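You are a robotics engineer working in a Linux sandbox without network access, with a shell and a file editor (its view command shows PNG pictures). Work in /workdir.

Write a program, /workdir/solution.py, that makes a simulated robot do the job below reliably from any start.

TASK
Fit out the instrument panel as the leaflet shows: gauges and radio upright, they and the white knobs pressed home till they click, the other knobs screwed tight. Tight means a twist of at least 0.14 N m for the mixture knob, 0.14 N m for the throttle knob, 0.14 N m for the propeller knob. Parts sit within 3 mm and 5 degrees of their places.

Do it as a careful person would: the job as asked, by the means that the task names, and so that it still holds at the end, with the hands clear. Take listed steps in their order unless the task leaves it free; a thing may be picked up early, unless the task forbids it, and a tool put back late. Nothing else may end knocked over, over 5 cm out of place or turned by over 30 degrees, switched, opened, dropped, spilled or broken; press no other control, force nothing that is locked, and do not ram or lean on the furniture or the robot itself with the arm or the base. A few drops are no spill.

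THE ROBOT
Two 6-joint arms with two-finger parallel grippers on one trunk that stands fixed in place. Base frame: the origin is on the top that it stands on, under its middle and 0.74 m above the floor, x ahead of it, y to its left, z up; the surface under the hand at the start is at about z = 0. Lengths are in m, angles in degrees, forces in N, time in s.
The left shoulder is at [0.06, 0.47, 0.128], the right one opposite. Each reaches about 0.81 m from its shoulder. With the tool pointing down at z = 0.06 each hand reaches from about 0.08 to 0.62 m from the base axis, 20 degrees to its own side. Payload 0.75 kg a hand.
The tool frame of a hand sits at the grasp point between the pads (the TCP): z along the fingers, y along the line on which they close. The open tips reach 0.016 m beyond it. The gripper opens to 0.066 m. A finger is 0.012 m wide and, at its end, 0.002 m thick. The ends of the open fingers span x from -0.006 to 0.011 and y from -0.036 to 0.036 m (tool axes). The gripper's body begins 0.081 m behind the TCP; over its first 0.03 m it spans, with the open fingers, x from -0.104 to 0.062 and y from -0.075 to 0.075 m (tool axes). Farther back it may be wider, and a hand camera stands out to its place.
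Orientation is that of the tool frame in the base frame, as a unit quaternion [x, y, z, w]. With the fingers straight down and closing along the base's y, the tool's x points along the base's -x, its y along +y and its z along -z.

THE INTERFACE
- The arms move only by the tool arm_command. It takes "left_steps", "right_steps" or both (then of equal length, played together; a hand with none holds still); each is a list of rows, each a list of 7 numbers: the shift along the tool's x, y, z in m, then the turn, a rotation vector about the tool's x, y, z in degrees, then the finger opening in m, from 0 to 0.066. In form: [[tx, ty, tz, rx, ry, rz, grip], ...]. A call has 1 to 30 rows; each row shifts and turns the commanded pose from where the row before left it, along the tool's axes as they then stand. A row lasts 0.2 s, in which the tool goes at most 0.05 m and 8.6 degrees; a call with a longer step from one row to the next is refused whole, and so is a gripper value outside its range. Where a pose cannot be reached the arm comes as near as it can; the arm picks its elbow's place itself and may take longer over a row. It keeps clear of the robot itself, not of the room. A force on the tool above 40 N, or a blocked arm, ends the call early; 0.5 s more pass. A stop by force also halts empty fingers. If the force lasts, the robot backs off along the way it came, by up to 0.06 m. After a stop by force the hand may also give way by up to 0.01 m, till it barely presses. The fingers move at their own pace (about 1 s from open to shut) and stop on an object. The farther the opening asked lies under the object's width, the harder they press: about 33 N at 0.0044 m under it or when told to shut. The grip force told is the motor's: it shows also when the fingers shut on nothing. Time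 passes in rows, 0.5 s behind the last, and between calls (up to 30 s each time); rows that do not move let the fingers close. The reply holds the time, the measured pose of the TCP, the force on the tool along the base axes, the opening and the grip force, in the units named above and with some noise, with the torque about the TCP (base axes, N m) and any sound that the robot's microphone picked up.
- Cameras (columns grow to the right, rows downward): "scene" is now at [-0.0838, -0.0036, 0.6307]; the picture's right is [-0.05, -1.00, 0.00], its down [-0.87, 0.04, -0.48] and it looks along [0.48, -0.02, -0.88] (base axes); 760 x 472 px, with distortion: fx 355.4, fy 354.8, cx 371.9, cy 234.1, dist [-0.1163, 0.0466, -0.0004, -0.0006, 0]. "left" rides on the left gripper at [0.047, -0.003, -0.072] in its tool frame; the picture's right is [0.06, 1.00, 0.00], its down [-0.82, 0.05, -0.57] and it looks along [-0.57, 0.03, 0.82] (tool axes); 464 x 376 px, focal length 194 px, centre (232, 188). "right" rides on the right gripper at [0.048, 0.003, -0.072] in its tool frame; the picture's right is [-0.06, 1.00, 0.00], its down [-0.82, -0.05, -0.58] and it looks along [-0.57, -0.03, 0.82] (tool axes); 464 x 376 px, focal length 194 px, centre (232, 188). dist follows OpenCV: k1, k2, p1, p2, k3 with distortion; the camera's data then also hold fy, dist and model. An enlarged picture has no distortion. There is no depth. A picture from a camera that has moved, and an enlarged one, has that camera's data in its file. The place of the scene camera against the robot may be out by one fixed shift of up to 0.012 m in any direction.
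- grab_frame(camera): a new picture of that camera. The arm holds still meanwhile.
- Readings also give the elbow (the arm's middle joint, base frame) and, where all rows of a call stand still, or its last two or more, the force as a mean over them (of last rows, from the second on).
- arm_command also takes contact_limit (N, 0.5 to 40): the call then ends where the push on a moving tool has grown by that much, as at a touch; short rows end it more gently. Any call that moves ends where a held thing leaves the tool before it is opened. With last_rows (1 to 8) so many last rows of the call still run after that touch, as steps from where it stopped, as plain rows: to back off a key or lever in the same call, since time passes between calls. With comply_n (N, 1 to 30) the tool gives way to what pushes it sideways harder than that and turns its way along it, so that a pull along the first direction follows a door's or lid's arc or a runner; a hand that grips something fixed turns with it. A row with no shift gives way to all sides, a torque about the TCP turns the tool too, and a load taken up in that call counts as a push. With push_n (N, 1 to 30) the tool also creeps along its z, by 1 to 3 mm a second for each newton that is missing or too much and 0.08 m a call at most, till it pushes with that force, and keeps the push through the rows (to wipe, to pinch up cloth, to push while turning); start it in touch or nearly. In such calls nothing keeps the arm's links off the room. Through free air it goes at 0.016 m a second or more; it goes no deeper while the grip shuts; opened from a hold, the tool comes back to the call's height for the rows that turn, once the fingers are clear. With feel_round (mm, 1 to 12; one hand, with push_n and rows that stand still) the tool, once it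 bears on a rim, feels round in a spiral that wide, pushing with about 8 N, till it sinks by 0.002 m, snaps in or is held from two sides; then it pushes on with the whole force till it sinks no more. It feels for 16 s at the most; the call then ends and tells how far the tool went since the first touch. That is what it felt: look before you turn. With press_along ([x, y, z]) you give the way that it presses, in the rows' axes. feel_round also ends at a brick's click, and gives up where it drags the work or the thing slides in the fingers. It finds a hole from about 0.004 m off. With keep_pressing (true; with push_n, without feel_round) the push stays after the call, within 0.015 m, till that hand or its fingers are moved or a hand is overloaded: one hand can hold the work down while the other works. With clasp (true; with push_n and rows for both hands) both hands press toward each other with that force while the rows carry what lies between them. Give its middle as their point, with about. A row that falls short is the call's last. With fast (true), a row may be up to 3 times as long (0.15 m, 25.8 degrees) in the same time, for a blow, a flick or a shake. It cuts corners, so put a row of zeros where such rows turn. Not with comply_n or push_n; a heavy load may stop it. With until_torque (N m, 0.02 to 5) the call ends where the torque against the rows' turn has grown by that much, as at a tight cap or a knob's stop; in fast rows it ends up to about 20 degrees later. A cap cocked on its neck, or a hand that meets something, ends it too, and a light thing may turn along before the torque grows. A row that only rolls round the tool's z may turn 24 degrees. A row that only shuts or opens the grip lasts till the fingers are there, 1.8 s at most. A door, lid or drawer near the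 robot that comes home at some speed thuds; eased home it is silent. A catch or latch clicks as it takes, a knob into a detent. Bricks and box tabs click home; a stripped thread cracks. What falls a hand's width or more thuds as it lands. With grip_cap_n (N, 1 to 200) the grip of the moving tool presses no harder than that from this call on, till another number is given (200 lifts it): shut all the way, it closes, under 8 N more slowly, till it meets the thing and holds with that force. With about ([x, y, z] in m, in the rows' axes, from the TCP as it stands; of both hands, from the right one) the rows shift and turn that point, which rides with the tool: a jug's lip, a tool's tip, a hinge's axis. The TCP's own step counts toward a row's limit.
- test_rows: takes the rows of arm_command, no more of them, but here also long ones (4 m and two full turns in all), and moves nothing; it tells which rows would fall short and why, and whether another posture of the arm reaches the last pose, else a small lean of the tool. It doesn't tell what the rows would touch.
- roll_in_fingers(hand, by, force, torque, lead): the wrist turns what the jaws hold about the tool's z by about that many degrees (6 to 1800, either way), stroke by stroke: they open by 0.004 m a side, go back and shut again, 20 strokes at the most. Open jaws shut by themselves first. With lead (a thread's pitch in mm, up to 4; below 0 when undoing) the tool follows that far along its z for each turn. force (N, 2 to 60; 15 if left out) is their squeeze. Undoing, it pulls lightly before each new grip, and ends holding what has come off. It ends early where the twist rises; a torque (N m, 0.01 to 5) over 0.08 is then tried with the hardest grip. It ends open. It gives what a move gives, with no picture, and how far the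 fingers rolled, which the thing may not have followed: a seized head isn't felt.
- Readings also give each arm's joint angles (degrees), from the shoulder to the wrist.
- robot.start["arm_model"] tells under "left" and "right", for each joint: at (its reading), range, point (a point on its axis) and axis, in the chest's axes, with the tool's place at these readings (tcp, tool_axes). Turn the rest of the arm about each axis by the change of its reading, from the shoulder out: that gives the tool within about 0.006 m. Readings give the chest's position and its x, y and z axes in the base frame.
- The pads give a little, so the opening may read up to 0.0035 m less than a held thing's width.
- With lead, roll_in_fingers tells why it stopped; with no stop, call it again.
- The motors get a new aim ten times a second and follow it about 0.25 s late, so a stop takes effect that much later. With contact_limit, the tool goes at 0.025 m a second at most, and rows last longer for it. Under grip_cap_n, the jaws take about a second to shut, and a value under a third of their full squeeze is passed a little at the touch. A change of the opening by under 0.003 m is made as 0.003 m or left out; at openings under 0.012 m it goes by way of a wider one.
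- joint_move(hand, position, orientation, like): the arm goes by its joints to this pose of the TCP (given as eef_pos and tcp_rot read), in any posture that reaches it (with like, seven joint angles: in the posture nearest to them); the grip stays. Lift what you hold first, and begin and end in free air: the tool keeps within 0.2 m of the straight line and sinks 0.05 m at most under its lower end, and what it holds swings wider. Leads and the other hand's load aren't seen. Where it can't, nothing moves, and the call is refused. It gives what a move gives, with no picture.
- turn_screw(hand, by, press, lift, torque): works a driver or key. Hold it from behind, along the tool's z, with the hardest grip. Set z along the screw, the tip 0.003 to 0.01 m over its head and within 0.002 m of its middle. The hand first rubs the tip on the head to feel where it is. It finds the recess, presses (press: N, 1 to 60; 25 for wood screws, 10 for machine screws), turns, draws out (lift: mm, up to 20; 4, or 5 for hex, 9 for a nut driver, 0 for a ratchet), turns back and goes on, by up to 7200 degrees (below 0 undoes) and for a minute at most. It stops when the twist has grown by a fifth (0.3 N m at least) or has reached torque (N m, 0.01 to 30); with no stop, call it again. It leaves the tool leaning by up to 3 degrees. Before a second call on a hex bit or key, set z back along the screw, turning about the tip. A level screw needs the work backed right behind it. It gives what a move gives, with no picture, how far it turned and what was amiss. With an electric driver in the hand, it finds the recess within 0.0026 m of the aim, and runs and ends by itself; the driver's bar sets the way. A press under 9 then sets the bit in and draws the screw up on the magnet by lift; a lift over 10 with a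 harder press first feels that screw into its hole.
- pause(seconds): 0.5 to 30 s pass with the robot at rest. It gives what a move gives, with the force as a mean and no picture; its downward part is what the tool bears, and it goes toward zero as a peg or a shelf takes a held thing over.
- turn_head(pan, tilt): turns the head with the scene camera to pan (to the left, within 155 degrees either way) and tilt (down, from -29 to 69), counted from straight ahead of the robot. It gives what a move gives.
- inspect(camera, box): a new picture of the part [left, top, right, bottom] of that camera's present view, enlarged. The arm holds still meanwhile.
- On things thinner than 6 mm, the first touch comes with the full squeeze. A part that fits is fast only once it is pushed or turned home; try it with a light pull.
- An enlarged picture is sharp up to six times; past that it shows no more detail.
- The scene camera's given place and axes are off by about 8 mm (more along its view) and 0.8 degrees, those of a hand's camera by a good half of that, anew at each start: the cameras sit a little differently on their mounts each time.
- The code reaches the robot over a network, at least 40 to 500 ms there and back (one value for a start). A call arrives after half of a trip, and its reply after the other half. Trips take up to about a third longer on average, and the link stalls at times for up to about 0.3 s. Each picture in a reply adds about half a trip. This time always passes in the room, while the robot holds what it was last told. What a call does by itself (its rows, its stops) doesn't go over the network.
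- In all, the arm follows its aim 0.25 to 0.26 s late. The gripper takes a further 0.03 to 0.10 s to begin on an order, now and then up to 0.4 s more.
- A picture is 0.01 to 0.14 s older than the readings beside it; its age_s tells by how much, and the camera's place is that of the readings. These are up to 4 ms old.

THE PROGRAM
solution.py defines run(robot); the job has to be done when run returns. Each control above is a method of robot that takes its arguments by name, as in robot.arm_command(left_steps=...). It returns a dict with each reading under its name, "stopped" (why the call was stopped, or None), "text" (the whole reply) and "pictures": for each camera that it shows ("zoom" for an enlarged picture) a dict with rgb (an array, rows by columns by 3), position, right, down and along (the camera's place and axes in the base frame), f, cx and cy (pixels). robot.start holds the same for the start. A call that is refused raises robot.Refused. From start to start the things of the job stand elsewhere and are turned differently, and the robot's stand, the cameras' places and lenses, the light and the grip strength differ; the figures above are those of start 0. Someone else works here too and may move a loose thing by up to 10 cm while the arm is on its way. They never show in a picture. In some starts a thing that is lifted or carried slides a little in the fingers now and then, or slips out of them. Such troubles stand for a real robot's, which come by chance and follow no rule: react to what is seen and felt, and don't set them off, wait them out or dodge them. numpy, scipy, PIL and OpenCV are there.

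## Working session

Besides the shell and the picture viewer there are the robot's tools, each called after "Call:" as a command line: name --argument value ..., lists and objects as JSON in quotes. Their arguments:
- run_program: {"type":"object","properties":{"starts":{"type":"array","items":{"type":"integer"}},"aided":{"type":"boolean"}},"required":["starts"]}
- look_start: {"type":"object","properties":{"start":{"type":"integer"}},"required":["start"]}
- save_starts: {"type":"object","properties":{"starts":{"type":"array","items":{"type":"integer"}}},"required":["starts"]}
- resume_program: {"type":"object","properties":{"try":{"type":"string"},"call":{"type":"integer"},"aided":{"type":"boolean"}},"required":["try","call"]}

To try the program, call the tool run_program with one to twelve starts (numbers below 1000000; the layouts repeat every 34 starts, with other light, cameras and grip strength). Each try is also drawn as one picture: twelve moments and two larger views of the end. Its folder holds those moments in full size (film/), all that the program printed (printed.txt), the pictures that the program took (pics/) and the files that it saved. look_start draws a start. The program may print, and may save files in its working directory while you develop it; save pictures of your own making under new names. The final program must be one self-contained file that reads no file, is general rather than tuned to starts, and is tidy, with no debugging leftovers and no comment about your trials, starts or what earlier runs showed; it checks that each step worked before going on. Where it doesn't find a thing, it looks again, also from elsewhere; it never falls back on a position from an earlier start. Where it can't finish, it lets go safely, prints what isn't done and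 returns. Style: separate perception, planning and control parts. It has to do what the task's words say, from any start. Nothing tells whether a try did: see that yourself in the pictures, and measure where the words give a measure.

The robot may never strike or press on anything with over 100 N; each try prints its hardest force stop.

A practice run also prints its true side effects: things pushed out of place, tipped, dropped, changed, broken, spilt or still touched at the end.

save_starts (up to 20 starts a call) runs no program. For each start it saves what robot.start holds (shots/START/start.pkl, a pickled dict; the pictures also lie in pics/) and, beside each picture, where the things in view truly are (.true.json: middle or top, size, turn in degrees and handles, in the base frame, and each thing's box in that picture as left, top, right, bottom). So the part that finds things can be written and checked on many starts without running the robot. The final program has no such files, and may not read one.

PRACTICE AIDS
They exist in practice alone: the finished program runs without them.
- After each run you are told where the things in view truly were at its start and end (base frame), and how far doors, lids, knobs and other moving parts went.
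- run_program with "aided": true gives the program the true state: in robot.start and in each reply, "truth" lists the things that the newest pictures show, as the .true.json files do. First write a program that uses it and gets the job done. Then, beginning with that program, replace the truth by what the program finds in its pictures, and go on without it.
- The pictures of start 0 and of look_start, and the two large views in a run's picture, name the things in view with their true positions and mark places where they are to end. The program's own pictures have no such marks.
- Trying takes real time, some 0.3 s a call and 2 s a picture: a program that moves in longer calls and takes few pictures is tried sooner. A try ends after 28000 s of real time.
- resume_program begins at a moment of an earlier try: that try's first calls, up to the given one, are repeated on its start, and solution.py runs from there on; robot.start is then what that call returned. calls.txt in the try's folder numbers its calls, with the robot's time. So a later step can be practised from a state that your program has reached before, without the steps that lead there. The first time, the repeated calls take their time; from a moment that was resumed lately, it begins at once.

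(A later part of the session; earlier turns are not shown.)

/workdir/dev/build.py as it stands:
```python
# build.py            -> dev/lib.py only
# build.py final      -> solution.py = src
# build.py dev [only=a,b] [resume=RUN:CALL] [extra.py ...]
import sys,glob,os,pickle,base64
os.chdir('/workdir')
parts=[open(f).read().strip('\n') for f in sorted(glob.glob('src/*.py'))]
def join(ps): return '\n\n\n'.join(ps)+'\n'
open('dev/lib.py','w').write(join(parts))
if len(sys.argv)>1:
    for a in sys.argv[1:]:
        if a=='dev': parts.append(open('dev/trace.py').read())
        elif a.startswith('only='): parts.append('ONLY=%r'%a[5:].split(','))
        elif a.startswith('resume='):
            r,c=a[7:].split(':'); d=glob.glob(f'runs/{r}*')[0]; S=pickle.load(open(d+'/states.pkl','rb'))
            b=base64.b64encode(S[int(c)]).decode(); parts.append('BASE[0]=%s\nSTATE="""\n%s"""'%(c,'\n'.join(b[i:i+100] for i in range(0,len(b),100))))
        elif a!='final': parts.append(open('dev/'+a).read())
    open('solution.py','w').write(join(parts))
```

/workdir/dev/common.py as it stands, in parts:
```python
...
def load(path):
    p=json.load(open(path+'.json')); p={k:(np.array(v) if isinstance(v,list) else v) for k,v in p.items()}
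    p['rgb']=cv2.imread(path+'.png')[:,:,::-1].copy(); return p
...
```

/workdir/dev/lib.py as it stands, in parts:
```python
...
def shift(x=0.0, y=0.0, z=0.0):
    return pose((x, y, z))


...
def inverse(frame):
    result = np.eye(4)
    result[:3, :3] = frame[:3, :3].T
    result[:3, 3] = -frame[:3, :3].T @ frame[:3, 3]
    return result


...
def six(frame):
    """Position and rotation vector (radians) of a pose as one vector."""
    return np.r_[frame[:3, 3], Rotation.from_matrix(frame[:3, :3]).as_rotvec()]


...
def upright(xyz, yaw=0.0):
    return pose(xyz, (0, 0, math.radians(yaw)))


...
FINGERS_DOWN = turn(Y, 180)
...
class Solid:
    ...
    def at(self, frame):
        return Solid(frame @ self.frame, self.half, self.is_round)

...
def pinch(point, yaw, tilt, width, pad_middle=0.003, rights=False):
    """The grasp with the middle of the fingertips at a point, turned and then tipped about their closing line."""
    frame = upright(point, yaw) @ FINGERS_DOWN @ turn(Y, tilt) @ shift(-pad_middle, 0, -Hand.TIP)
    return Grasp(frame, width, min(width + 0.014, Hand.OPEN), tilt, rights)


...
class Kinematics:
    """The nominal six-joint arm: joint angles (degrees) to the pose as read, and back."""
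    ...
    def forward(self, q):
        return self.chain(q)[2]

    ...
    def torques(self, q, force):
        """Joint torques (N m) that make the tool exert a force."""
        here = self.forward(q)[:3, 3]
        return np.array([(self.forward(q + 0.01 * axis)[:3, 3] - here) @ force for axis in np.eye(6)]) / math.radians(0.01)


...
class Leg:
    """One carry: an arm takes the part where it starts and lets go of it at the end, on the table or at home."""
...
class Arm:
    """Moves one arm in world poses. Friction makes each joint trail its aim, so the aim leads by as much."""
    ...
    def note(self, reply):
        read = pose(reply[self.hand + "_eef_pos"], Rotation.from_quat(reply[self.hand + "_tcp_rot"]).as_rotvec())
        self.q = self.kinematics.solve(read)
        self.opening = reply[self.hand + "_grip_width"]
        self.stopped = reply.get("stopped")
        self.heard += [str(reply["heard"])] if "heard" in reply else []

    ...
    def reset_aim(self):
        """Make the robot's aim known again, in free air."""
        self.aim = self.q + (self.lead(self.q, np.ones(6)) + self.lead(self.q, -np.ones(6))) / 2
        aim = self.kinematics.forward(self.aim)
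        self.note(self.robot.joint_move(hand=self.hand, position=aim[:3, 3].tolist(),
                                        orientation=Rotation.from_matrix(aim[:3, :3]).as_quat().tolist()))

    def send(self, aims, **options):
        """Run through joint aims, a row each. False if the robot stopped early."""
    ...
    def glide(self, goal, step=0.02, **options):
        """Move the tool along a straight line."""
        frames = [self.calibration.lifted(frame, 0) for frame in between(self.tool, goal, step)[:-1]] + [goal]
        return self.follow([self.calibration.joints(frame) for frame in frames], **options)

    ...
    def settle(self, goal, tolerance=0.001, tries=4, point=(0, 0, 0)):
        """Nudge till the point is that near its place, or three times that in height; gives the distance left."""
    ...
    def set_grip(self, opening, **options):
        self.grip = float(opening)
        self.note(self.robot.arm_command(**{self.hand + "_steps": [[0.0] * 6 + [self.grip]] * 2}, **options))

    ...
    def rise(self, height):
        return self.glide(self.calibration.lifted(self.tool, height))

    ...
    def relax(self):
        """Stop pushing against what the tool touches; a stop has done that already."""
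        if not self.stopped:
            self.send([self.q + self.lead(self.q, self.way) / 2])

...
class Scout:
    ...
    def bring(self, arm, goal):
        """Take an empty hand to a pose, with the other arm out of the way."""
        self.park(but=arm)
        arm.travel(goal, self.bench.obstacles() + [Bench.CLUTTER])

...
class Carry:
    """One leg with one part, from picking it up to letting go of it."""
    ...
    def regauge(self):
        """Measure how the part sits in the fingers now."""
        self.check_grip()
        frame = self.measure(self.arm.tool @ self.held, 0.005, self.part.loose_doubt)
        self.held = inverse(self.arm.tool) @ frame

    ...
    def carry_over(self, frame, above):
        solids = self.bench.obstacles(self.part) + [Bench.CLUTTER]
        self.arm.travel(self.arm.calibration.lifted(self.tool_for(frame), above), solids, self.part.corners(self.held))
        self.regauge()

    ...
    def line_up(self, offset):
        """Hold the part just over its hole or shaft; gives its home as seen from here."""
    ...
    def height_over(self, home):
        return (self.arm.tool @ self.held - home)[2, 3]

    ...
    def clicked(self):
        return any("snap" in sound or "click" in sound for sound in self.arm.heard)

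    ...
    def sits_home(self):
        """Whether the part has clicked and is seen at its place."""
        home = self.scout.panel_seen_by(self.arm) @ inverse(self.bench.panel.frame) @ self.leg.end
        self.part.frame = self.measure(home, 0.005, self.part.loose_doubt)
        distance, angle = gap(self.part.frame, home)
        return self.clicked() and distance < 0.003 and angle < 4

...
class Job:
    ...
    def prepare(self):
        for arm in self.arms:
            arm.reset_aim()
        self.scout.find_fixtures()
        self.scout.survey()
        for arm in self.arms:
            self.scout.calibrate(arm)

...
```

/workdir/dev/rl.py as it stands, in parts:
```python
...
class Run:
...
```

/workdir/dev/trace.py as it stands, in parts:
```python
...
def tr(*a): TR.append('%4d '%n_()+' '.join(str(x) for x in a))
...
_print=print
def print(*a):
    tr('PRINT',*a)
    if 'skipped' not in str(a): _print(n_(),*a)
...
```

View /workdir/runs/017_start4/film.png

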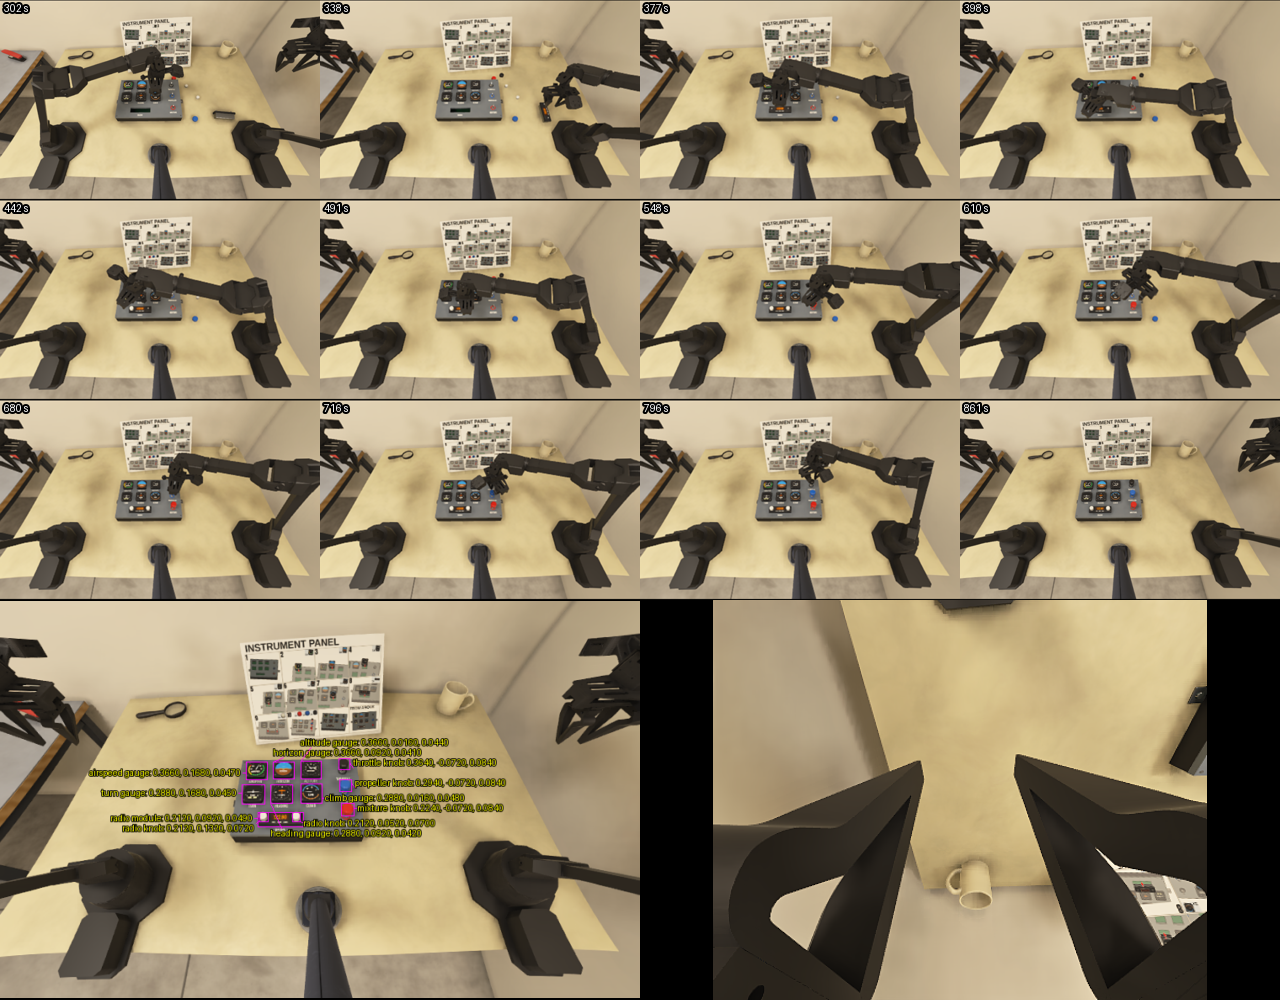

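```bash
cd /workdir/dev; cut -c1-150 ../runs/017_start4/trace.txt | sed -n 215,460p | grep -v "grip 0\|twist -160\|twist 160 -> 15[89]" | head -120
```

```text
 228       settle [0.2 -0.5 1.7 1.2 0.2 -0.0]
 232       settle [0.1 -0.5 2.7 1.1 0.1 0.0]
 236       settle [0.1 -0.2 3.6 1.2 0.2 0.0]
 242       settle [0.3 -0.6 -1.8 1.7 -0.1 0.0]
 244       ! None stopped in row 5 (right hand): the torque grew by the amount asked; the commanded pose is now the measured one
 244       twist 160 -> -76.7 {'until_torque': 0.12} (228 -78 96.1 y141 l1.9)
 246       twist -77 -> -78.1 {} (228 -78 96.1 y143 l2.0)
 246       settle [0.4 -0.2 -2.5 2.0 0.0 0.0]
 248       ! None stopped in row 24 (right hand): the torque grew by the amount asked; the commanded pose is now the measured one
 248       twist -64 -> -68.5 {'until_torque': 0.3} (228 -78 96.1 y133 l1.8)
 248     let_go
 251 PRINT Fitted the mixture knob
 251 PART propeller knob call 523 t=610 real 310
 251   LEG propeller knob right tilt 0 w 0.0277 merit 31 (181 -194 20.2 y120 l0.0) -> (297 -78 100.0 y60 l0.0) home
 251     pick_up
 252       travel right (181 -194 83.8 y120 l0.0) [1.4 -0.0 -0.7 -0.1 -0.0 -0.1]
 253       measure propeller knob 11.3/12.0 (183 -195 21.5 y120 l0.0) moved [1.9 -0.8 1.2 0.0 0.0 0.0]
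 255       measure propeller knob 11.7/12.0 (184 -196 20.8 y120 l0.0) moved [0.3 -0.4 -0.6 0.0 0.0 0.0]
 259       settle [0.2 -0.5 -0.5 -0.3 0.2 0.0]
 261       measure propeller knob 9.2/9.6 (183 -195 20.9 y120 l0.4) moved [-0.5 0.5 -0.5 -0.1 0.1 -0.0]
 263       measure propeller knob 9.4/9.7 (184 -194 81.3 y119 l0.8) moved [-0.2 0.1 0.5 0.1 0.2 -0.0]
 263     screw_on
 263     carry_over
 264       travel right (296 -79 126.0 y60 l0.2) [0.6 -2.7 -2.0 -0.3 -0.1 -0.2]
 265       measure propeller knob 9.5/9.7 (298 -81 120.3 y60 l0.4) moved [-0.1 -0.0 0.4 0.1 -0.2 0.0]
 265     line_up
 267       panel [0.5 0.3 0.2 -0.0 0.0 0.0]
 271       settle [0.7 0.2 -0.1 0.4 0.3 -0.1]
 272       measure propeller knob 9.5/9.7 (298 -77 106.2 y60 l0.5) moved [-0.1 -0.3 -0.0 0.0 -0.0 -0.0]
 272     thread_catches
 276       measure propeller knob 8.4/9.3 (298 -76 100.0 y-103 l0.3) moved [0.4 2.7 -1.4 -0.3 -0.0 0.0]
 276       over home [0.3 1.0 -0.3 -0.1 0.4 -163.4]
 276     run_down
 279       settle [-1.2 0.5 1.6 1.1 0.2 -0.0]
 283       settle [-0.6 0.5 3.2 1.2 0.1 0.0]
 289       settle [0.1 -0.3 -0.7 1.4 0.0 0.0]
 295       settle [0.1 1.0 0.4 1.9 -0.4 0.0]
 300       settle [0.4 -0.1 -0.5 1.7 -0.3 0.4]
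 306       settle [-0.4 1.0 0.6 2.1 -0.2 0.1]
 311       settle [0.7 1.0 0.7 2.2 -0.6 0.1]
 313       ! None stopped in row 7 (right hand): the torque grew by the amount asked; the commanded pose is now the measured one
 313       twist 160 -> -59.7 {'until_torque': 0.12} (299 -80 98.2 y116 l1.6)
 315       twist -60 -> -61.4 {} (299 -80 98.4 y118 l1.6)
 317       settle [0.5 0.0 0.4 2.1 -0.6 0.4]
 319       twist -47 -> -50.7 {'until_torque': 0.3} (298 -78 98.8 y107 l2.1)
 321       settle [1.0 0.9 0.4 2.4 -0.7 0.0]
 323       ! None stopped in row 3 (right hand): the torque grew by the amount asked; the commanded pose is now the measured one
 323       twist 160 -> -151.0 {'until_torque': 0.12} (299 -77 98.9 y-152 l2.2)
 325       twist -151 -> -152.5 {} (299 -77 98.9 y-151 l2.2)
 325       settle [1.1 0.2 0.6 2.1 -0.7 -0.0]
 327       ! None stopped in row 16 (right hand): the torque grew by the amount asked; the commanded pose is now the measured one
 327       twist -139 -> -147.4 {'until_torque': 0.3} (299 -77 99.2 y-156 l2.1)
 327     let_go
 330 PRINT Fitted the propeller knob
 330 PART throttle knob call 602 t=746 real 438
 330   LEG throttle knob right tilt 0 w 0.0277 merit 31 (481 -154 20.0 y30 l0.0) -> (367 -77 100.0 y60 l0.0) home
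 330     pick_up
 331       travel right (481 -154 83.6 y30 l0.0) [-1.9 0.5 1.6 0.2 0.2 0.1]
 332       measure throttle knob 10.4/12.0 (483 -154 20.6 y30 l0.0) moved [2.3 -0.6 0.6 -0.0 -0.0 0.0]
 334       measure throttle knob 11.5/12.0 (483 -155 20.3 y30 l0.1) moved [0.1 -0.2 -0.3 0.0 -0.0 0.0]
 335       settle [0.7 -0.2 -0.3 -0.0 0.2 0.0]
 337       measure throttle knob 9.2/9.6 (484 -155 19.7 y30 l0.1) moved [0.6 -0.5 0.7 0.2 0.2 -0.0]
 339       measure throttle knob 9.0/9.4 (483 -155 79.6 y30 l0.2) moved [0.0 -0.4 0.6 0.1 -0.1 0.0]
 339     screw_on
 339     carry_over
 340       travel right (367 -77 124.7 y60 l0.3) [-0.3 -0.2 -6.3 -0.5 0.2 0.4]
 341       measure throttle knob 8.6/9.4 (367 -78 116.0 y61 l0.5) moved [-0.0 -0.0 0.3 0.1 0.1 -0.0]
 341     line_up
 343       panel [0.3 0.2 0.2 -0.0 -0.0 0.0]
 344       settle [-0.0 -0.1 -0.0 -0.2 0.0 -0.0]
 345       measure throttle knob 8.6/9.4 (367 -77 106.3 y60 l0.2) moved [-0.2 -0.2 0.0 0.1 0.0 -0.0]
 345     thread_catches
 349       measure throttle knob 8.5/9.4 (368 -76 99.2 y-109 l0.4) moved [0.5 1.6 -1.6 0.7 0.3 0.0]
 349       over home [0.4 1.0 -1.0 0.6 -0.1 -169.5]
 349     run_down
 354       settle [-0.4 -0.2 -0.2 -0.3 -0.7 -0.1]
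 358       settle [0.1 -0.3 0.8 -0.1 -0.6 0.0]
 362       settle [-0.1 -0.2 2.1 -0.1 -0.5 0.0]
 366       settle [0.0 0.1 3.2 -0.1 -0.6 -0.0]
 371       settle [0.0 -0.1 -1.8 0.2 -0.7 0.0]
 376       settle [0.3 -0.6 -0.5 -0.1 -0.7 0.5]
 380       settle [0.8 0.9 2.3 0.2 -0.7 -0.0]
 382       ! None stopped in row 6 (right hand): the torque grew by the amount asked; the commanded pose is now the measured one
 382       twist 160 -> -77.5 {'until_torque': 0.12} (372 -83 100.8 y128 l1.4)
 384       twist -78 -> -79.0 {} (370 -79 100.7 y129 l0.6)
 386       settle [0.3 0.9 1.1 0.2 -0.9 0.3]
 388       ! None stopped in row 8 (right hand): the torque grew by the amount asked; the commanded pose is now the measured one
 388       twist -65 -> -77.5 {'until_torque': 0.3} (367 -77 99.4 y128 l0.9)
 388     let_go
 391 PRINT Fitted the throttle knob
 392       travel right (270 -500 300.0 y0 l0.0) [-0.8 -0.4 -1.7 -0.3 1.0 -0.1]
 392 END t=861 real 539
```

```bash
cd /workdir/dev; cat > t_press.py <<'E'
from rl import *
R=Run(sys.argv[1]); M={m['call']:m for m in pickle.load(open(R.dir+'/moves.pkl','rb'))}
st=pickle.load(open('/workdir/shots/4/start.pkl','rb')) if os.path.exists('/workdir/shots/4/start.pkl') else None
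def jac(K,q):
    T=K.forward(q); J=[]
    for a in np.eye(6):
        U=K.forward(q+0.01*a); J.append(np.r_[U[:3,3]-T[:3,3],six(U@inverse(T))[3:]]/math.radians(0.01))
    return np.array(J)
for a in sys.argv[2:]:
    lo,hi=map(int,a.split('-'))
    for c in range(lo,hi+1):
        if c not in M: continue
        m=M[c]; h=m['hand']; K=Kinematics(st,h); d=R.L[c][2]; w=np.r_[d[h+'_wrist_force'],d[h+'_wrist_torque']]
        J=jac(K,m['q']); print(c,h[0],'q',m['q'][1:3].round(1),'aim-q',(m['aim']-m['q']).round(2),'Kd',(Arm.STIFFNESS*(m['aim']-m['q'])).round(1),'tau',(-J@w).round(1),'F',w[:3],d.get('heard',''))
    print()
E
python3 t_press.py 017 43-47 54-58 98-104 112-116 180-186
```

```text
44 r q [41.  57.9] aim-q [ 0.3   0.11 -0.62  0.2   0.61 -0.06] Kd [ 0.2  0.5 -2.5  0.   0.4 -0. ] tau [ 1.6  3.   2.8  0.4  1.  -0.1] F [4.1 4.7 5.1] 
45 r q [41.2 57.8] aim-q [ 0.23  0.38  0.92 -0.15  0.25 -0.24] Kd [ 0.2  1.8  3.6 -0.   0.2 -0. ] tau [ 1.4  9.5  9.9  0.   4.4 -0.1] F [ 8.  20.6 15.2] 
46 r q [41.1 58. ] aim-q [ 0.22  1.32  1.35 -0.58  0.88 -0.17] Kd [ 0.2  6.1  5.4 -0.1  0.6 -0. ] tau [ 0.8 12.8 13.3 -0.4  5.9 -0.1] F [ 8.9 27.1 20.2] 
47 r q [41.1 58. ] aim-q [ 0.11  2.22  1.93 -0.77  1.32 -0.27] Kd [ 0.1 10.3  7.7 -0.1  0.9 -0. ] tau [ 0.1 -0.6 -1.5 -0.  -1.1  0. ] F [-1.3 -5.5 -0.6] 

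54 r q [40.9 55.2] aim-q [-0.18 -0.44  0.36  0.22 -0.5  -0.07] Kd [-0.1 -2.1  1.4  0.  -0.3 -0. ] tau [-0.1  3.4  2.6 -0.1  0.7  0. ] F [0.8 3.7 6. ] 
55 r q [41.2 56.3] aim-q [-0.04 -0.48  0.77  0.09 -0.85  0.03] Kd [-0.  -2.2  3.   0.  -0.5  0. ] tau [ 0.3  8.2  7.1 -0.1  2.5  0. ] F [ 3.8 11.6 13.9] 
56 r q [41.  56.9] aim-q [-0.33  0.82  0.47 -0.37  0.61 -0.14] Kd [-0.2  3.8  1.8 -0.1  0.4 -0. ] tau [-0.4  9.8  8.4 -0.6  3.2 -0.1] F [ 2.6 12.7 15.7] 
57 r q [41.  56.8] aim-q [-0.47  1.67  1.09 -0.36  0.88 -0.27] Kd [-0.4  7.7  4.3 -0.1  0.6 -0. ] tau [-0.9 10.9  7.9 -0.7  2.2 -0. ] F [ 0.6  8.  18.3] 
58 r q [41.  56.9] aim-q [-0.4   2.57  1.61 -0.6   1.31 -0.28] Kd [-0.3 11.9  6.4 -0.1  0.8 -0.1] tau [-0.2 -1.8 -3.   0.1 -1.8  0.1] F [-3.  -9.6 -2.7] snap

99 r q [39.6 60.1] aim-q [ 0.16 -0.39  0.99  0.24 -0.73  0.03] Kd [ 0.1 -1.8  3.9  0.  -0.5  0. ] tau [-0.1  5.5  4.7  0.2  1.7 -0. ] F [1.4 6.4 9. ] 
100 r q [39.7 60.4] aim-q [0.32 0.52 0.67 0.64 0.62 0.08] Kd [0.2 2.4 2.6 0.1 0.4 0. ] tau [1.3 5.7 3.1 0.8 0.7 0.1] F [ 1.5 -3.2  8.6] 
101 r q [39.8 60.9] aim-q [ 0.45  1.41  0.84  1.07  1.52 -0.11] Kd [ 0.3  6.5  3.3  0.2  1.  -0. ] tau [ 1.  11.1 10.2  1.1  4.6  0.1] F [ 5.5 14.5 16.2] 
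102 r q [39.8 60.8] aim-q [0.74 2.3  1.61 0.99 2.22 0.27] Kd [ 0.6 10.6  6.4  0.2  1.4  0. ] tau [ 1.7 14.7 15.1  1.4  7.3  0.1] F [ 9.6 26.2 20.9] 
103 r q [39.9 61. ] aim-q [0.83 3.11 2.03 1.36 2.59 0.64] Kd [ 0.6 14.4  8.   0.2  1.7  0.1] tau [ 2.7 15.9 14.4  1.7  6.2  0.2] F [ 9.7 19.2 23.3] 
104 r q [40.  60.9] aim-q [0.89 4.   2.79 2.18 3.32 0.75] Kd [ 0.7 18.5 11.1  0.4  2.1  0.1] tau [ 3.3 18.7 16.5  2.4  7.   0.4] F [11.3 20.9 27.5] 

112 r q [40.5 55. ] aim-q [ 0.16 -0.28  0.18 -0.09 -0.53  0.18] Kd [ 0.1 -1.3  0.7 -0.  -0.3  0. ] tau [ 0.5  3.9  3.1  0.2  1.  -0. ] F [1.8 4.  6.8] 
113 r q [40.8 56.3] aim-q [ 0.15 -0.24  0.34 -0.1  -0.57  0.37] Kd [ 0.1 -1.1  1.3 -0.  -0.4  0.1] tau [-0.1  7.3  5.6  0.3  1.7  0. ] F [ 1.5  6.5 12.4] 
114 r q [40.8 56.5] aim-q [0.31 0.69 0.78 0.47 0.48 0.36] Kd [0.2 3.2 3.1 0.1 0.3 0.1] tau [0.7 7.6 5.2 0.7 1.5 0.1] F [ 1.8  2.2 11.9] 
115 r q [40.7 56.6] aim-q [ 0.42  1.66  1.39  1.06  1.28 -0.01] Kd [ 0.3  7.7  5.5  0.2  0.8 -0. ] tau [ 1.7 11.8  8.9  1.1  3.2  0.1] F [ 4.6  6.7 18. ] 
116 r q [40.5 56.8] aim-q [0.45 2.81 1.87 1.75 2.06 0.08] Kd [ 0.3 13.   7.4  0.3  1.3  0. ] tau [ 0.4 -2.1 -3.6 -0.1 -2.3 -0. ] F [ -2.2 -11.6  -2.9] 

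181 r q [40.4 56.1] aim-q [ 0.18 -2.81 -0.18 -0.25  0.14  0.32] Kd [  0.1 -13.   -0.7  -0.    0.1   0.1] tau [ 0.8  1.5  6.9  0.2  5.7 -0. ] F [ 9.8 28.2  0.8] 
182 r q [40.4 56.4] aim-q [ 0.03 -2.06  0.48  0.18  0.11  0.04] Kd [ 0.  -9.5  1.9  0.   0.1  0. ] tau [ 0.7  3.7  8.2  0.1  5.7 -0. ] F [ 9.7 28.3  4.8] 
183 r q [40.1 56.8] aim-q [ 0.03 -1.02  0.57  0.09  0.58  0.04] Kd [ 0.  -4.7  2.3  0.   0.4  0. ] tau [ 0.6  3.4  6.4  0.2  4.1 -0. ] F [ 7.2 20.4  5. ] 
184 r q [39.9 57.3] aim-q [ 0.03  0.06  0.64 -0.01  1.06  0.05] Kd [ 0.   0.3  2.5 -0.   0.7  0. ] tau [0.1 4.1 4.1 0.1 1.9 0. ] F [2.4 7.4 6.3] 
185 r q [39.9 57.3] aim-q [-0.06  0.89  1.1   0.16  1.13  0.  ] Kd [-0.   4.1  4.3  0.   0.7  0. ] tau [-0.1 10.4 11.6 -0.1  5.4  0. ] F [ 7.8 26.7 17.4] 
186 r q [39.7 57.8] aim-q [-0.06  1.85  1.16  0.01  1.62  0.01] Kd [-0.   8.5  4.6  0.   1.   0. ] tau [-0.3  0.1  0.8 -0.2  0.7 -0. ] F [0.5 3.7 0. ] snap
```

```bash
cd /workdir/dev; cat > exp10.py <<'E'
def snap_in(self):
    arm, part = self.arm, self.part
    self.carry_over(self.leg.end, part.entry + 0.02)
    arm.heard.clear()
    off = {'volume': (0.002, 0.001), 'tuning': (-0.001, -0.002)}.get(part.name.split()[0], (0.002, -0.0015))
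    home = self.line_up(off) @ shift(0, 0, 0)
    self.height_over(home)
    down = inverse(arm.tool)[:3, :3] @ -Z
    r = arm.robot.arm_command(**{arm.hand + "_steps": [[0.0] * 6 + [0.0]] * 3}, push_n=18, feel_round=4, press_along=down.tolist())
    arm.note(r); _print([l for l in r['text'].split('\n') if not l.startswith(('chest', 'head', 'left joint', 'right joint'))], {k: v for k, v in r.items() if k not in ('text', 'pictures', 'truth') and not k.startswith(('left', 'right', 'chest'))})
    self.regauge(); self.height_over(home)
    r = arm.robot.arm_command(**{arm.hand + "_steps": [[0.0] * 6 + [0.0]] * 10}, push_n=26, press_along=down.tolist()) if not self.clicked() else r
    arm.note(r); _print([l for l in r['text'].split('\n') if not l.startswith(('chest', 'head', 'left joint', 'right joint'))])
    self.regauge(); self.height_over(home)
    arm.set_grip(self.grasp.opening); self.part.frame, self.held = arm.tool @ self.held, None
    arm.rise(0.06); arm.reset_aim(); part.fitted = True
    _print(self.sits_home())
Carry.snap_in = snap_in
E
python3 build.py dev only=volume,tuning resume=017:335 exp10.py; grep -n "^33[3-7]" ../runs/017_start4/calls.txt | cut -c1-150
```

```text
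333:333 378.2 s joint_move
334:334 378.3 s grab_frame
335:335 378.5 s inspect
336:336 381.7 s arm_command
337:337 381.8 s inspect
```

Call:
resume_program --try "017_start4" --call 335 --aided true

```text
start 4: the program ran to its end; ended at 522 s after 109 calls; force stops 3, the hardest at 40 N; side effects: none; picture: runs/018_start4/film.png
truly, at the start (base frame, m): airspeed gauge middle [0.382, 0.288, 0.017], turned 134.0 degrees; horizon gauge middle [0.223, 0.311, 0.023], turned 70.0 degrees; altitude gauge middle [0.413, 0.455, 0.02], turned -32.0 degrees; turn gauge middle [0.545, 0.312, 0.018], turned -26.0 degrees; heading gauge middle [0.279, 0.456, 0.021], turned -145.0 degrees; climb gauge middle [0.108, 0.28, 0.015], turned -80.0 degrees; radio module middle [0.196, -0.347, 0.016], turned 83.0 degrees; radio knob middle [0.394, -0.17, 0.007], turned 45.0 degrees; radio knob middle [0.312, -0.225, 0.007], turned -78.0 degrees; mixture knob middle [0.451, -0.098, 0.01], turned -129.0 degrees; throttle knob middle [0.479, -0.15, 0.01], turned 23.0 degrees; propeller knob middle [0.178, -0.189, 0.01], turned -165.0 degrees; leaflet middle [0.633, -0.001, 0.133], turned -83.0 degrees
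truly, at the end (base frame, m): airspeed gauge middle [0.366, 0.168, 0.047], turned -90.0 degrees; horizon gauge middle [0.366, 0.092, 0.041], turned -91.0 degrees; altitude gauge middle [0.366, 0.016, 0.044], turned -90.0 degrees; turn gauge middle [0.288, 0.168, 0.045], turned -90.0 degrees; heading gauge middle [0.288, 0.092, 0.042], turned -90.0 degrees; climb gauge middle [0.288, 0.016, 0.048], turned -90.0 degrees; radio module middle [0.212, 0.092, 0.049], turned -90.0 degrees; radio knob middle [0.212, 0.052, 0.07], turned -26.0 degrees; radio knob middle [0.212, 0.132, 0.072], turned -135.0 degrees; mixture knob middle [0.451, -0.098, 0.01], turned -129.0 degrees; throttle knob middle [0.479, -0.15, 0.01], turned 23.0 degrees; propeller knob middle [0.178, -0.189, 0.01], turned -165.0 degrees
514.2', 'left_eef_pos: [0.2079, 0.0415, 0.0854]', 'left_tcp_rot: [0.508, 0.861, -0.018, 0.026]', 'left_wrist_force: [-1.0, 0.4, -1.0]', 'left_mean force: [0.33, -3.96, 13.32]', 'left_wrist_torque: [-0.28, 0.03, 0.02]', 'left_grip_width: 0.0174', 'left_grasp_force: 33.1', 'left_joint angles: [71.2, 20.2, 0.0, 90.2, -0.4, 66.1, 10.1]', 'left_elbow: [0.1109, 0.3191, 0.389]', 'right_eef_pos: [0.2579, -0.4942, 0.2981]', 'right_tcp_rot: [-0.016, 1.0, 0.004, -0.006]', 'right_wrist_force: [1.0, 1.7, 0.8]', 'right_mean force: [4.13, -0.23, 1.03]', 'right_wrist_torque: [-0.01, 0.05, -0.02]', 'right_grip_width: 0.0336', 'right_grasp_force: 0.0', 'right_joint angles: [-7.3, -27.9, 0.0, 103.1, 0.4, 105.6, -9.1]', 'right_elbow: [-0.0269, -0.4589, 0.4211]', 'the left tool went since the first touch: [0.0011, 0.0027, -0.0106]', 'heard: snap', 'stops so far: 4, the hardest at 40 N', 'stopped in row 3 (left hand): it sank and bears again, or is held from two sides; the commanded pose is now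 the measured one'] {'stopped': 'stopped in row 3 (left hand): it sank and bears again, or is held from two sides; the commanded pose is now the measured one', 'time': 514.2, 'the left tool went since the first touch': [0.0011, 0.0027, -0.0106], 'head pan, tilt': [0.0, 58.1], 'heard': 'snap', 'stops so far': '4, the hardest at 40 N', 'stopped in row 3 (left hand)': 'it sank and bears again, or is held from two sides; the commanded pose is now the measured one'}
['time: 514.2', 'left_eef_pos: [0.2079, 0.0415, 0.0854]', 'left_tcp_rot: [0.508, 0.861, -0.018, 0.026]', 'left_wrist_force: [-1.0, 0.4, -1.0]', 'left_mean force: [0.33, -3.96, 13.32]', 'left_wrist_torque: [-0.28, 0.03, 0.02]', 'left_grip_width: 0.0174', 'left_grasp_force: 33.1', 'left_joint angles: [71.2, 20.2, 0.0, 90.2, -0.4, 66.1, 10.1]', 'left_elbow: [0.1109, 0.3191, 0.389]', 'right_eef_pos: [0.2579, -0.4942, 0.2981]', 'right_tcp_rot: [-0.016, 1.0, 0.004, -0.006]', 'right_wrist_force: [1.0, 1.7, 0.8]', 'right_mean force: [4.13, -0.23, 1.03]', 'right_wrist_torque: [-0.01, 0.05, -0.02]', 'right_grip_width: 0.0336', 'right_grasp_force: 0.0', 'right_joint angles: [-7.3, -27.9, 0.0, 103.1, 0.4, 105.6, -9.1]', 'right_elbow: [-0.0269, -0.4589, 0.4211]', 'the left tool went since the first touch: [0.0011, 0.0027, -0.0106]', 'heard: snap', 'stops so far: 4, the hardest at 40 N', 'stopped in row 3 (left hand): it sank and bears again, or is held from two sides; the commanded pose is now the measured one']
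True
108 Fitted the tuning knob
```

```bash
cd /workdir; cut -c1-190 runs/018_start4/trace.txt | grep -v "Fitted\|skipped"; grep -o "'stopped': [^}]*" runs/018_start4/printed.txt | cut -c1-400; tail -30 runs/018_start4/calls.txt | head -0
```

```text
   0 PART volume knob call 335 t=0 real 62
   0   LEG volume knob right tilt -24 w 0.0191 merit 25 (396 -174 14.6 y90 l0.0) -> (214 126 77.0 y60 l0.0) home
   0     pick_up
   1       travel right (396 -181 80.3 y90 l24.0) [0.7 -0.2 -0.3 -0.3 0.1 -0.1]
   2       measure volume knob 10.6/12.0 (399 -175 14.9 y90 l0.0) moved [2.5 -0.2 0.3 -0.0 0.0 -0.0]
   4       measure volume knob 11.4/12.0 (399 -175 14.8 y90 l0.1) moved [0.1 -0.2 -0.1 -0.0 0.0 -0.0]
   8       settle [-0.6 0.4 -0.3 0.1 0.3 0.1]
   9       grip 0 -> 0.0176
  10       measure volume knob 9.1/9.3 (399 -175 14.7 y90 l0.4) moved [-0.6 0.0 0.1 -0.3 -0.1 0.0]
  12       measure volume knob 9.1/9.3 (399 -178 77.0 y90 l0.5) moved [0.0 -0.5 0.4 -0.0 0.1 -0.0]
  12     carry_over
  13       travel right (211 120 110.6 y60 l24.4) [-1.1 0.1 -0.4 0.0 -0.0 -0.0]
  14       measure volume knob 8.6/9.2 (213 126 104.6 y60 l0.2) moved [0.4 0.1 -0.5 -0.1 0.1 -0.0]
  14     line_up
  16       panel [0.0 0.0 0.0 0.0 0.0 0.0]
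  20       settle [-0.4 -0.5 -2.6 -0.6 0.2 -0.0]
  21       measure volume knob 8.4/9.2 (215 123 87.0 y60 l0.6) moved [0.1 -0.1 0.2 0.1 -0.0 0.0]
  22       panel [0.1 -0.0 0.1 0.0 0.0 -0.0]
  26       settle [0.3 -0.8 -1.5 -0.9 -0.3 0.3]
  27       measure volume knob 9.0/9.2 (215 123 88.1 y61 l1.0) moved [-0.1 -0.3 0.1 -0.0 -0.0 -0.0]
  28       panel [0.0 -0.1 -0.0 0.0 -0.0 0.0]
  32       settle [0.1 1.0 1.8 -0.6 -0.2 0.2]
  33       measure volume knob 8.7/9.2 (215 124 91.4 y61 l0.6) moved [0.1 -0.1 0.1 0.0 -0.0 0.0]
  33       over home [0.2 0.9 14.4 -0.6 -0.2 0.2]
  34       ! None stopped in row 3 (right hand): the force on the tool passed its limit at 40 N (the readings are from after the stop); the commanded pose is now the measured one
  35       measure volume knob 5.9/9.7 (217 127 78.6 y61 l1.1) moved [2.2 -0.7 -1.6 -0.2 0.0 -0.0]
  35 PRINT Trouble: the volume knob is not where the hand expects it
  35     give_up
  38       travel right (117 115 69.5 y60 l24.6) [-0.8 -0.8 -0.0 0.1 -0.1 -0.0]
  39     let_go
  41       grip 0.0331 -> 0.0334
  43   survey
  44       travel right (270 -500 300.0 y0 l0.0) [0.0 0.4 -0.8 0.2 0.2 0.3]
  52     found volume knob (315 -230 14.4 y-0 l0.0) truth 
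  52     found tuning knob (118 121 14.3 y0 l0.0) truth 
  52     found mixture knob (453 -102 19.9 y-0 l0.0) truth ([0.451, -0.098, 0.01], -129.0)
  52     found propeller knob (182 -194 20.1 y0 l0.0) truth ([0.178, -0.189, 0.01], -165.0)
  52     found throttle knob (481 -154 20.0 y0 l0.0) truth ([0.479, -0.15, 0.01], 23.0)
  52   LEG volume knob right tilt 35 w 0.0191 merit 25 (315 -230 14.4 y-0 l0.0) -> (214 126 77.0 y-60 l0.0) home
  52     pick_up
  53       travel right (324 -230 78.6 y0 l35.0) [2.4 -0.0 1.7 0.5 -0.6 -0.2]
  54       measure volume knob 11.4/12.0 (317 -231 14.5 y-0 l0.0) moved [2.3 -0.3 0.1 -0.0 -0.0 -0.0]
  56       measure volume knob 11.4/12.0 (317 -231 14.6 y-0 l0.0) moved [-0.1 -0.1 0.1 -0.0 -0.0 0.0]
  58       settle [-0.3 -0.1 -1.8 0.1 -0.1 -0.1]
  59       grip 0 -> 0.0174
  60       measure volume knob 7.8/8.1 (317 -231 14.4 y0 l0.2) moved [0.4 -0.1 0.2 -0.0 -0.0 0.0]
  62       measure volume knob 7.9/8.1 (319 -232 76.2 y-0 l0.1) moved [-0.1 -0.1 0.2 -0.0 -0.0 -0.0]
  62     carry_over
  63       travel right (218 118 107.8 y-60 l35.0) [-2.0 -0.2 -3.3 -0.0 0.1 0.3]
  64       measure volume knob 7.9/8.1 (212 125 102.2 y-59 l0.2) moved [-0.2 -0.3 -0.0 0.1 0.1 -0.0]
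  64     line_up
  66       panel [0.0 0.0 0.0 0.0 0.0 0.0]
  69       settle [0.2 0.5 1.0 -0.7 0.8 -0.2]
  70       measure volume knob 8.2/8.2 (215 124 90.7 y-60 l1.1) moved [-0.0 -0.0 0.2 0.1 0.0 -0.0]
  70       over home [0.1 0.5 13.7 -0.6 0.9 -0.2]
  71       ! None stopped in row 3 (right hand): it sank and bears again, or is held from two sides; the commanded pose is now the measured one
  72       measure volume knob 7.9/8.1 (215 126 77.8 y-59 l1.6) moved [0.0 -0.3 0.4 -0.2 -0.0 0.0]
  72       over home [-0.2 2.2 0.8 1.4 0.8 0.4]
  74       measure volume knob 7.8/8.2 (214 126 76.5 y-58 l3.0) moved [0.3 -0.8 0.3 -0.2 -0.1 -0.0]
  74       over home [-0.5 2.5 -0.5 2.9 0.6 1.2]
  75       grip 0.0331 -> 0.0336
  77     sits_home
  78       panel [0.0 0.0 0.0 0.0 0.0 0.0]
  79       measure volume knob 11.5/12.0 (214 126 77.9 y-60 l0.5) moved [0.3 0.5 0.9 -0.4 0.2 -0.0]
  79 PART tuning knob call 414 t=477 real 175
  79   LEG tuning knob left tilt 0 w 0.0191 merit 30 (118 121 14.3 y0 l0.0) -> (214 46 77.0 y-60 l0.0) home
  79     pick_up
  80       travel right (270 -500 300.0 y0 l0.0) [-1.7 -0.3 0.0 -0.1 0.2 -0.2]
  81       travel left (118 121 81.4 y0 l0.0) [-0.4 1.6 -0.9 0.5 -0.1 -0.2]
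  82       measure tuning knob 11.1/12.0 (118 120 14.5 y0 l0.1) moved [0.4 -0.8 0.2 -0.0 0.0 0.0]
  84       measure tuning knob 11.7/12.0 (118 120 14.2 y0 l0.1) moved [-0.3 -0.2 -0.3 0.0 0.0 0.0]
  88       settle [0.3 -1.9 0.6 0.0 0.0 0.2]
  89       grip 0 -> 0.0178
  90       measure tuning knob 8.5/9.3 (118 118 14.1 y0 l0.6) moved [0.4 -1.6 -0.2 -0.1 0.5 0.0]
  92       measure tuning knob 8.8/9.3 (117 118 76.5 y-0 l0.4) moved [-0.1 0.3 0.3 -0.1 -0.1 0.0]
  92     carry_over
  93       travel left (214 46 112.8 y-59 l0.4) [0.1 0.3 -0.9 0.2 0.0 0.0]
  94       measure tuning knob 8.9/9.2 (214 46 103.9 y-60 l0.4) moved [-0.1 0.0 -0.7 0.2 -0.0 -0.0]
  94     line_up
  96       panel [-0.2 -0.2 0.4 -0.0 0.0 -0.0]
  99       settle [0.2 -0.3 -0.5 0.7 0.2 0.2]
 100       measure tuning knob 8.8/9.2 (212 46 89.4 y-60 l0.7) moved [-0.4 -0.2 -0.0 -0.0 0.0 0.0]
 100       over home [-0.2 -0.4 12.0 0.7 0.2 0.2]
 101       ! snap stopped in row 3 (left hand): it sank and bears again, or is held from two sides; the commanded pose is now the measured one
 102       measure tuning knob 7.2/8.9 (215 44 75.9 y-60 l0.3) moved [-0.3 -0.2 0.6 0.9 0.2 -0.0]
 102       over home [2.7 -2.2 -1.5 0.1 0.2 0.1]
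 103       measure tuning knob 7.6/8.8 (215 45 76.4 y-60 l1.1) moved [-0.5 0.3 0.8 0.9 0.1 -0.0]
 103       over home [2.5 -2.0 -1.0 1.1 0.4 0.1]
 104       grip 0.0331 -> 0.0336
 106     sits_home
 107       panel [0.0 -0.2 0.1 -0.0 0.0 0.0]
 108       measure tuning knob 11.7/12.0 (214 46 77.2 y-60 l0.4) moved [0.0 0.2 0.1 0.4 0.2 -0.0]
 109       travel left (270 500 300.0 y0 l0.0) [0.5 1.3 -0.9 0.2 0.2 -0.1]
 109 END t=522 real 219
'stopped': 'stopped in row 3 (right hand): the force on the tool passed its limit at 40 N (the readings are from after the stop); the commanded pose is now the measured one', 'time': 421.9, 'the right tool went since the first touch': [-0.0001, -0.0012, -0.0049], 'head pan, tilt': [0.0, 58.1], 'stops so far': '4, the hardest at 40 N', 'stopped in row 3 (right hand)': 'the force on the tool passed 
'stopped': 'stopped in row 3 (right hand): it sank and bears again, or is held from two sides; the commanded pose is now the measured one', 'time': 469.5, 'the right tool went since the first touch': [-0.0008, -0.0003, -0.007], 'head pan, tilt': [0.0, 58.1], 'stops so far': '4, the hardest at 40 N', 'stopped in row 3 (right hand)': 'it sank and bears again, or is held from two sides; the commanded
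'stopped': 'stopped in row 3 (left hand): it sank and bears again, or is held from two sides; the commanded pose is now the measured one', 'time': 514.2, 'the left tool went since the first touch': [0.0011, 0.0027, -0.0106], 'head pan, tilt': [0.0, 58.1], 'heard': 'snap', 'stops so far': '4, the hardest at 40 N', 'stopped in row 3 (left hand)': 'it sank and bears again, or is held from two sides; 
```

```bash
cd /workdir/dev; cat > exp11.py <<'E'
def work(self):
    self.prepare()
    part = self.bench.parts[7]; arm = self.arms[1]
    for a in self.arms: a.note(self.robot.pause(seconds=0.5)); a.grip = 0.033; a.reset_aim()
    home = self.bench.panel.frame @ part.home; part.frame = home; part.fitted = True
    for arm, tilt, yaw in ((self.arms[1], -24, 60), (self.arms[0], 0, 0)):
        g = pinch((0, 0, 0), 0, tilt, 0.0)
        f = upright(home[:3, 3], yaw)
        self.scout.bring(arm, shift(z=0.04) @ f @ g.frame)
        c = Carry(part, Leg(arm, g, f, f, True, 1), self.scout); arm.heard.clear(); c.sits_home()
        touch = part.frame @ g.frame
        arm.set_grip(0); arm.glide(shift(z=0.006) @ touch); arm.settle(shift(z=0.005) @ touch); arm.glide(shift(z=-0.003) @ touch, 0.004)
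        q = arm.q.copy()
        for force in (15, 25, 35, 45):
            tq = arm.kinematics.torques(q, -force * Z)
            lead = (arm.lead(q, np.ones(6)) * (tq > 0.5) + arm.lead(q, -np.ones(6)) * (tq < -0.5))
            arm.send([q + lead + tq / arm.STIFFNESS]); tr('press', force, force_(arm), at(arm.tool @ FINGERS_DOWN))
            if c.clicked(): break
        arm.relax(); arm.rise(0.05); arm.set_grip(0.033); arm.reset_aim(); _print(c.sits_home())
        if c.clicked(): break
force_ = force
Job.work = work
E
python3 build.py dev resume=018:414 exp11.py; tail -2 ../runs/018_start4/calls.txt
```

```text
443 518.2 s inspect
444 522.3 s arm_command
```

Call:
resume_program --try "018_start4" --call 444 --aided true

```text
start 4: the program ran to its end; ended at 544 s after 19 calls; force stops 2, the hardest at 40 N; side effects: none; picture: runs/019_start4/film.png
truly, at the start (base frame, m): airspeed gauge middle [0.382, 0.288, 0.017], turned 134.0 degrees; horizon gauge middle [0.223, 0.311, 0.023], turned 70.0 degrees; altitude gauge middle [0.413, 0.455, 0.02], turned -32.0 degrees; turn gauge middle [0.545, 0.312, 0.018], turned -26.0 degrees; heading gauge middle [0.279, 0.456, 0.021], turned -145.0 degrees; climb gauge middle [0.108, 0.28, 0.015], turned -80.0 degrees; radio module middle [0.196, -0.347, 0.016], turned 83.0 degrees; radio knob middle [0.394, -0.17, 0.007], turned 45.0 degrees; radio knob middle [0.312, -0.225, 0.007], turned -78.0 degrees; mixture knob middle [0.451, -0.098, 0.01], turned -129.0 degrees; throttle knob middle [0.479, -0.15, 0.01], turned 23.0 degrees; propeller knob middle [0.178, -0.189, 0.01], turned -165.0 degrees; leaflet middle [0.633, -0.001, 0.133], turned -83.0 degrees
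truly, at the end (base frame, m): airspeed gauge middle [0.366, 0.168, 0.047], turned -90.0 degrees; horizon gauge middle [0.366, 0.092, 0.041], turned -91.0 degrees; altitude gauge middle [0.366, 0.016, 0.044], turned -90.0 degrees; turn gauge middle [0.288, 0.168, 0.045], turned -90.0 degrees; heading gauge middle [0.288, 0.092, 0.042], turned -90.0 degrees; climb gauge middle [0.288, 0.016, 0.048], turned -90.0 degrees; radio module middle [0.212, 0.092, 0.049], turned -90.0 degrees; radio knob middle [0.212, 0.052, 0.07], turned -26.0 degrees; radio knob middle [0.212, 0.132, 0.07], turned -139.0 degrees; throttle knob middle [0.479, -0.15, 0.01], turned 23.0 degrees; propeller knob middle [0.178, -0.189, 0.01], turned -165.0 degrees; leaflet middle [0.633, -0.001, 0.133], turned -83.0 degrees
True
```

```bash
cd /workdir; cut -c1-150 runs/019_start4/trace.txt; cd dev; python3 t_press.py 019 8-16 2>&1 | cut -c1-220; grep -h "press \|snap" ../runs/015_start4/trace.txt | cut -c1-100
```

```text
   5       travel right (212 122 132.8 y60 l24.0) [-0.9 -1.7 0.9 -0.2 0.0 -0.4]
   5     sits_home
   6       panel [0.0 0.0 0.0 0.0 0.0 0.0]
   7       measure volume knob 10.4/12.0 (214 126 78.0 y60 l0.4) moved [-0.2 -0.1 1.0 -0.4 0.2 -0.0]
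   8       grip 0 -> 0.0
  11       settle [0.2 -0.7 -0.9 -0.6 -0.1 -0.3]
  13 press 15 [ 4. 15. 19.] (210 120 94.3 y59 l23.0)
  14       ! snap stopped in row 1 (right hand): the force on the tool passed its limit at 40 N (the readings are from after the stop); the commanded 
  14 press 25 [ -4. -16.  -4.] (207 116 91.6 y59 l21.6)
  16       grip 0.033 -> 0.033
  17     sits_home
  18       panel [0.0 0.0 0.0 0.0 0.0 0.0]
  19       measure volume knob 9.9/12.0 (214 125 77.2 y60 l0.5) moved [-0.2 -0.4 0.2 -0.4 0.2 -0.0]
  19 END t=543 real 109
9 r q [40.9 55.9] aim-q [-0.15 -0.14 -0.41 -0.02 -0.1  -0.05] Kd [-0.1 -0.6 -1.6 -0.  -0.1 -0. ] tau [-0.5  3.8  2.8  0.1  0.7  0. ] F [-0.2  3.2  6.6] 
10 r q [41.1 55.3] aim-q [ 0.13 -0.35 -0.82  0.14 -0.05 -0.12] Kd [ 0.1 -1.6 -3.2  0.  -0.  -0. ] tau [ 0.8 -2.9 -7.  -0.1 -5.  -0. ] F [ -5.4 -26.3  -3.9] 
11 r q [41.2 54.9] aim-q [ 0.17 -0.49 -0.63  0.08 -0.09 -0.08] Kd [ 0.1 -2.3 -2.5  0.  -0.1 -0. ] tau [ 1.3 -2.7 -6.8  0.1 -4.9  0. ] F [ -4.5 -26.3  -3.6] 
12 r q [40.6 56.7] aim-q [ 0.15 -2.53 -0.17  0.11 -0.13  0.1 ] Kd [  0.1 -11.7  -0.7   0.   -0.1   0. ] tau [0.1 1.8 6.7 0.5 5.1 0.1] F [ 7.1 27.8  1.9] 
13 r q [40.5 56.9] aim-q [0.23 1.97 1.13 0.86 1.78 0.05] Kd [0.2 9.1 4.5 0.2 1.1 0. ] tau [ 0.5 12.3 10.6  0.9  4.3  0.1] F [ 4.5 14.8 19.1] 
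14 r q [40.5 57.1] aim-q [0.14 3.3  1.88 1.71 1.83 0.09] Kd [ 0.1 15.3  7.4  0.3  1.2  0. ] tau [-0.2 -2.5 -4.7 -0.3 -3.  -0. ] F [ -4.1 -15.8  -3.6] snap
15 r q [38.  48.9] aim-q [ 0.15 -1.27 -1.36  0.06  0.88 -0.36] Kd [ 0.1 -5.9 -5.4  0.   0.6 -0.1] tau [ 0.4 -5.3 -3.1 -0.2 -0.4 -0.1] F [ 0.8  0.2 -9.2] 

  45     snap_in
  64       press 8 [ 9. -7. 19.] (370 162 69.9 y1 l0.1)
  65       press 15 [ 7. -5. 21.] (370 162 69.8 y0 l0.2)
  66       press 22 [ 8. -7. 28.] (369 162 69.6 y0 l0.2)
  67       ! snap stopped in row 1 (left hand): the force on the tool passed its limit at 40 N (the 
  67       press 29 [ 2. -2.  3.] (370 163 69.0 y1 l0.4)
  83     snap_in
  95       press 8 [  8. -10.  18.] (368 84 71.2 y-90 l0.6)
  96       ! snap None
  96       press 15 [ 11. -10.  20.] (368 84 70.0 y-90 l0.6)
 111     snap_in
 166       press 8 [ 4. -6. 15.] (369 8 70.4 y-90 l0.6)
 167       ! snap None
 167       press 15 [ 14. -22.  24.] (369 9 69.0 y-90 l0.8)
 184     snap_in
 209       ! snap None
 209       press 8 [  7. -10.  18.] (290 162 72.4 y1 l1.0)
 223     snap_in
 234       press 8 [  9. -12.  18.] (292 86 69.9 y0 l0.3)
 235       press 15 [ 6. -6. 21.] (292 86 69.7 y0 l0.5)
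 236       ! snap None
 236       press 22 [ 11. -18.  27.] (293 86 68.7 y0 l0.5)
 250     snap_in
 264       press 8 [  7. -17.  20.] (291 8 70.9 y-89 l0.1)
 265       press 15 [  7. -15.  25.] (291 8 70.7 y-90 l0.2)
 266       ! snap None
 266       press 22 [  7. -17.  31.] (291 8 69.7 y-90 l0.5)
 666     snap_in
 697       press 8 [-10. -25.   7.] (221 58 73.0 y61 l0.7)
 698       press 15 [ -5. -14.  14.] (221 59 72.9 y61 l0.8)
 699       press 22 [ 3. 18. 30.] (221 59 71.7 y62 l0.8)
 700       press 29 [-0.  2. 28.] (221 59 71.5 y61 l0.8)
 701       press 36 [-4. -8. -1.] (220 59 70.4 y61 l0.9)
```

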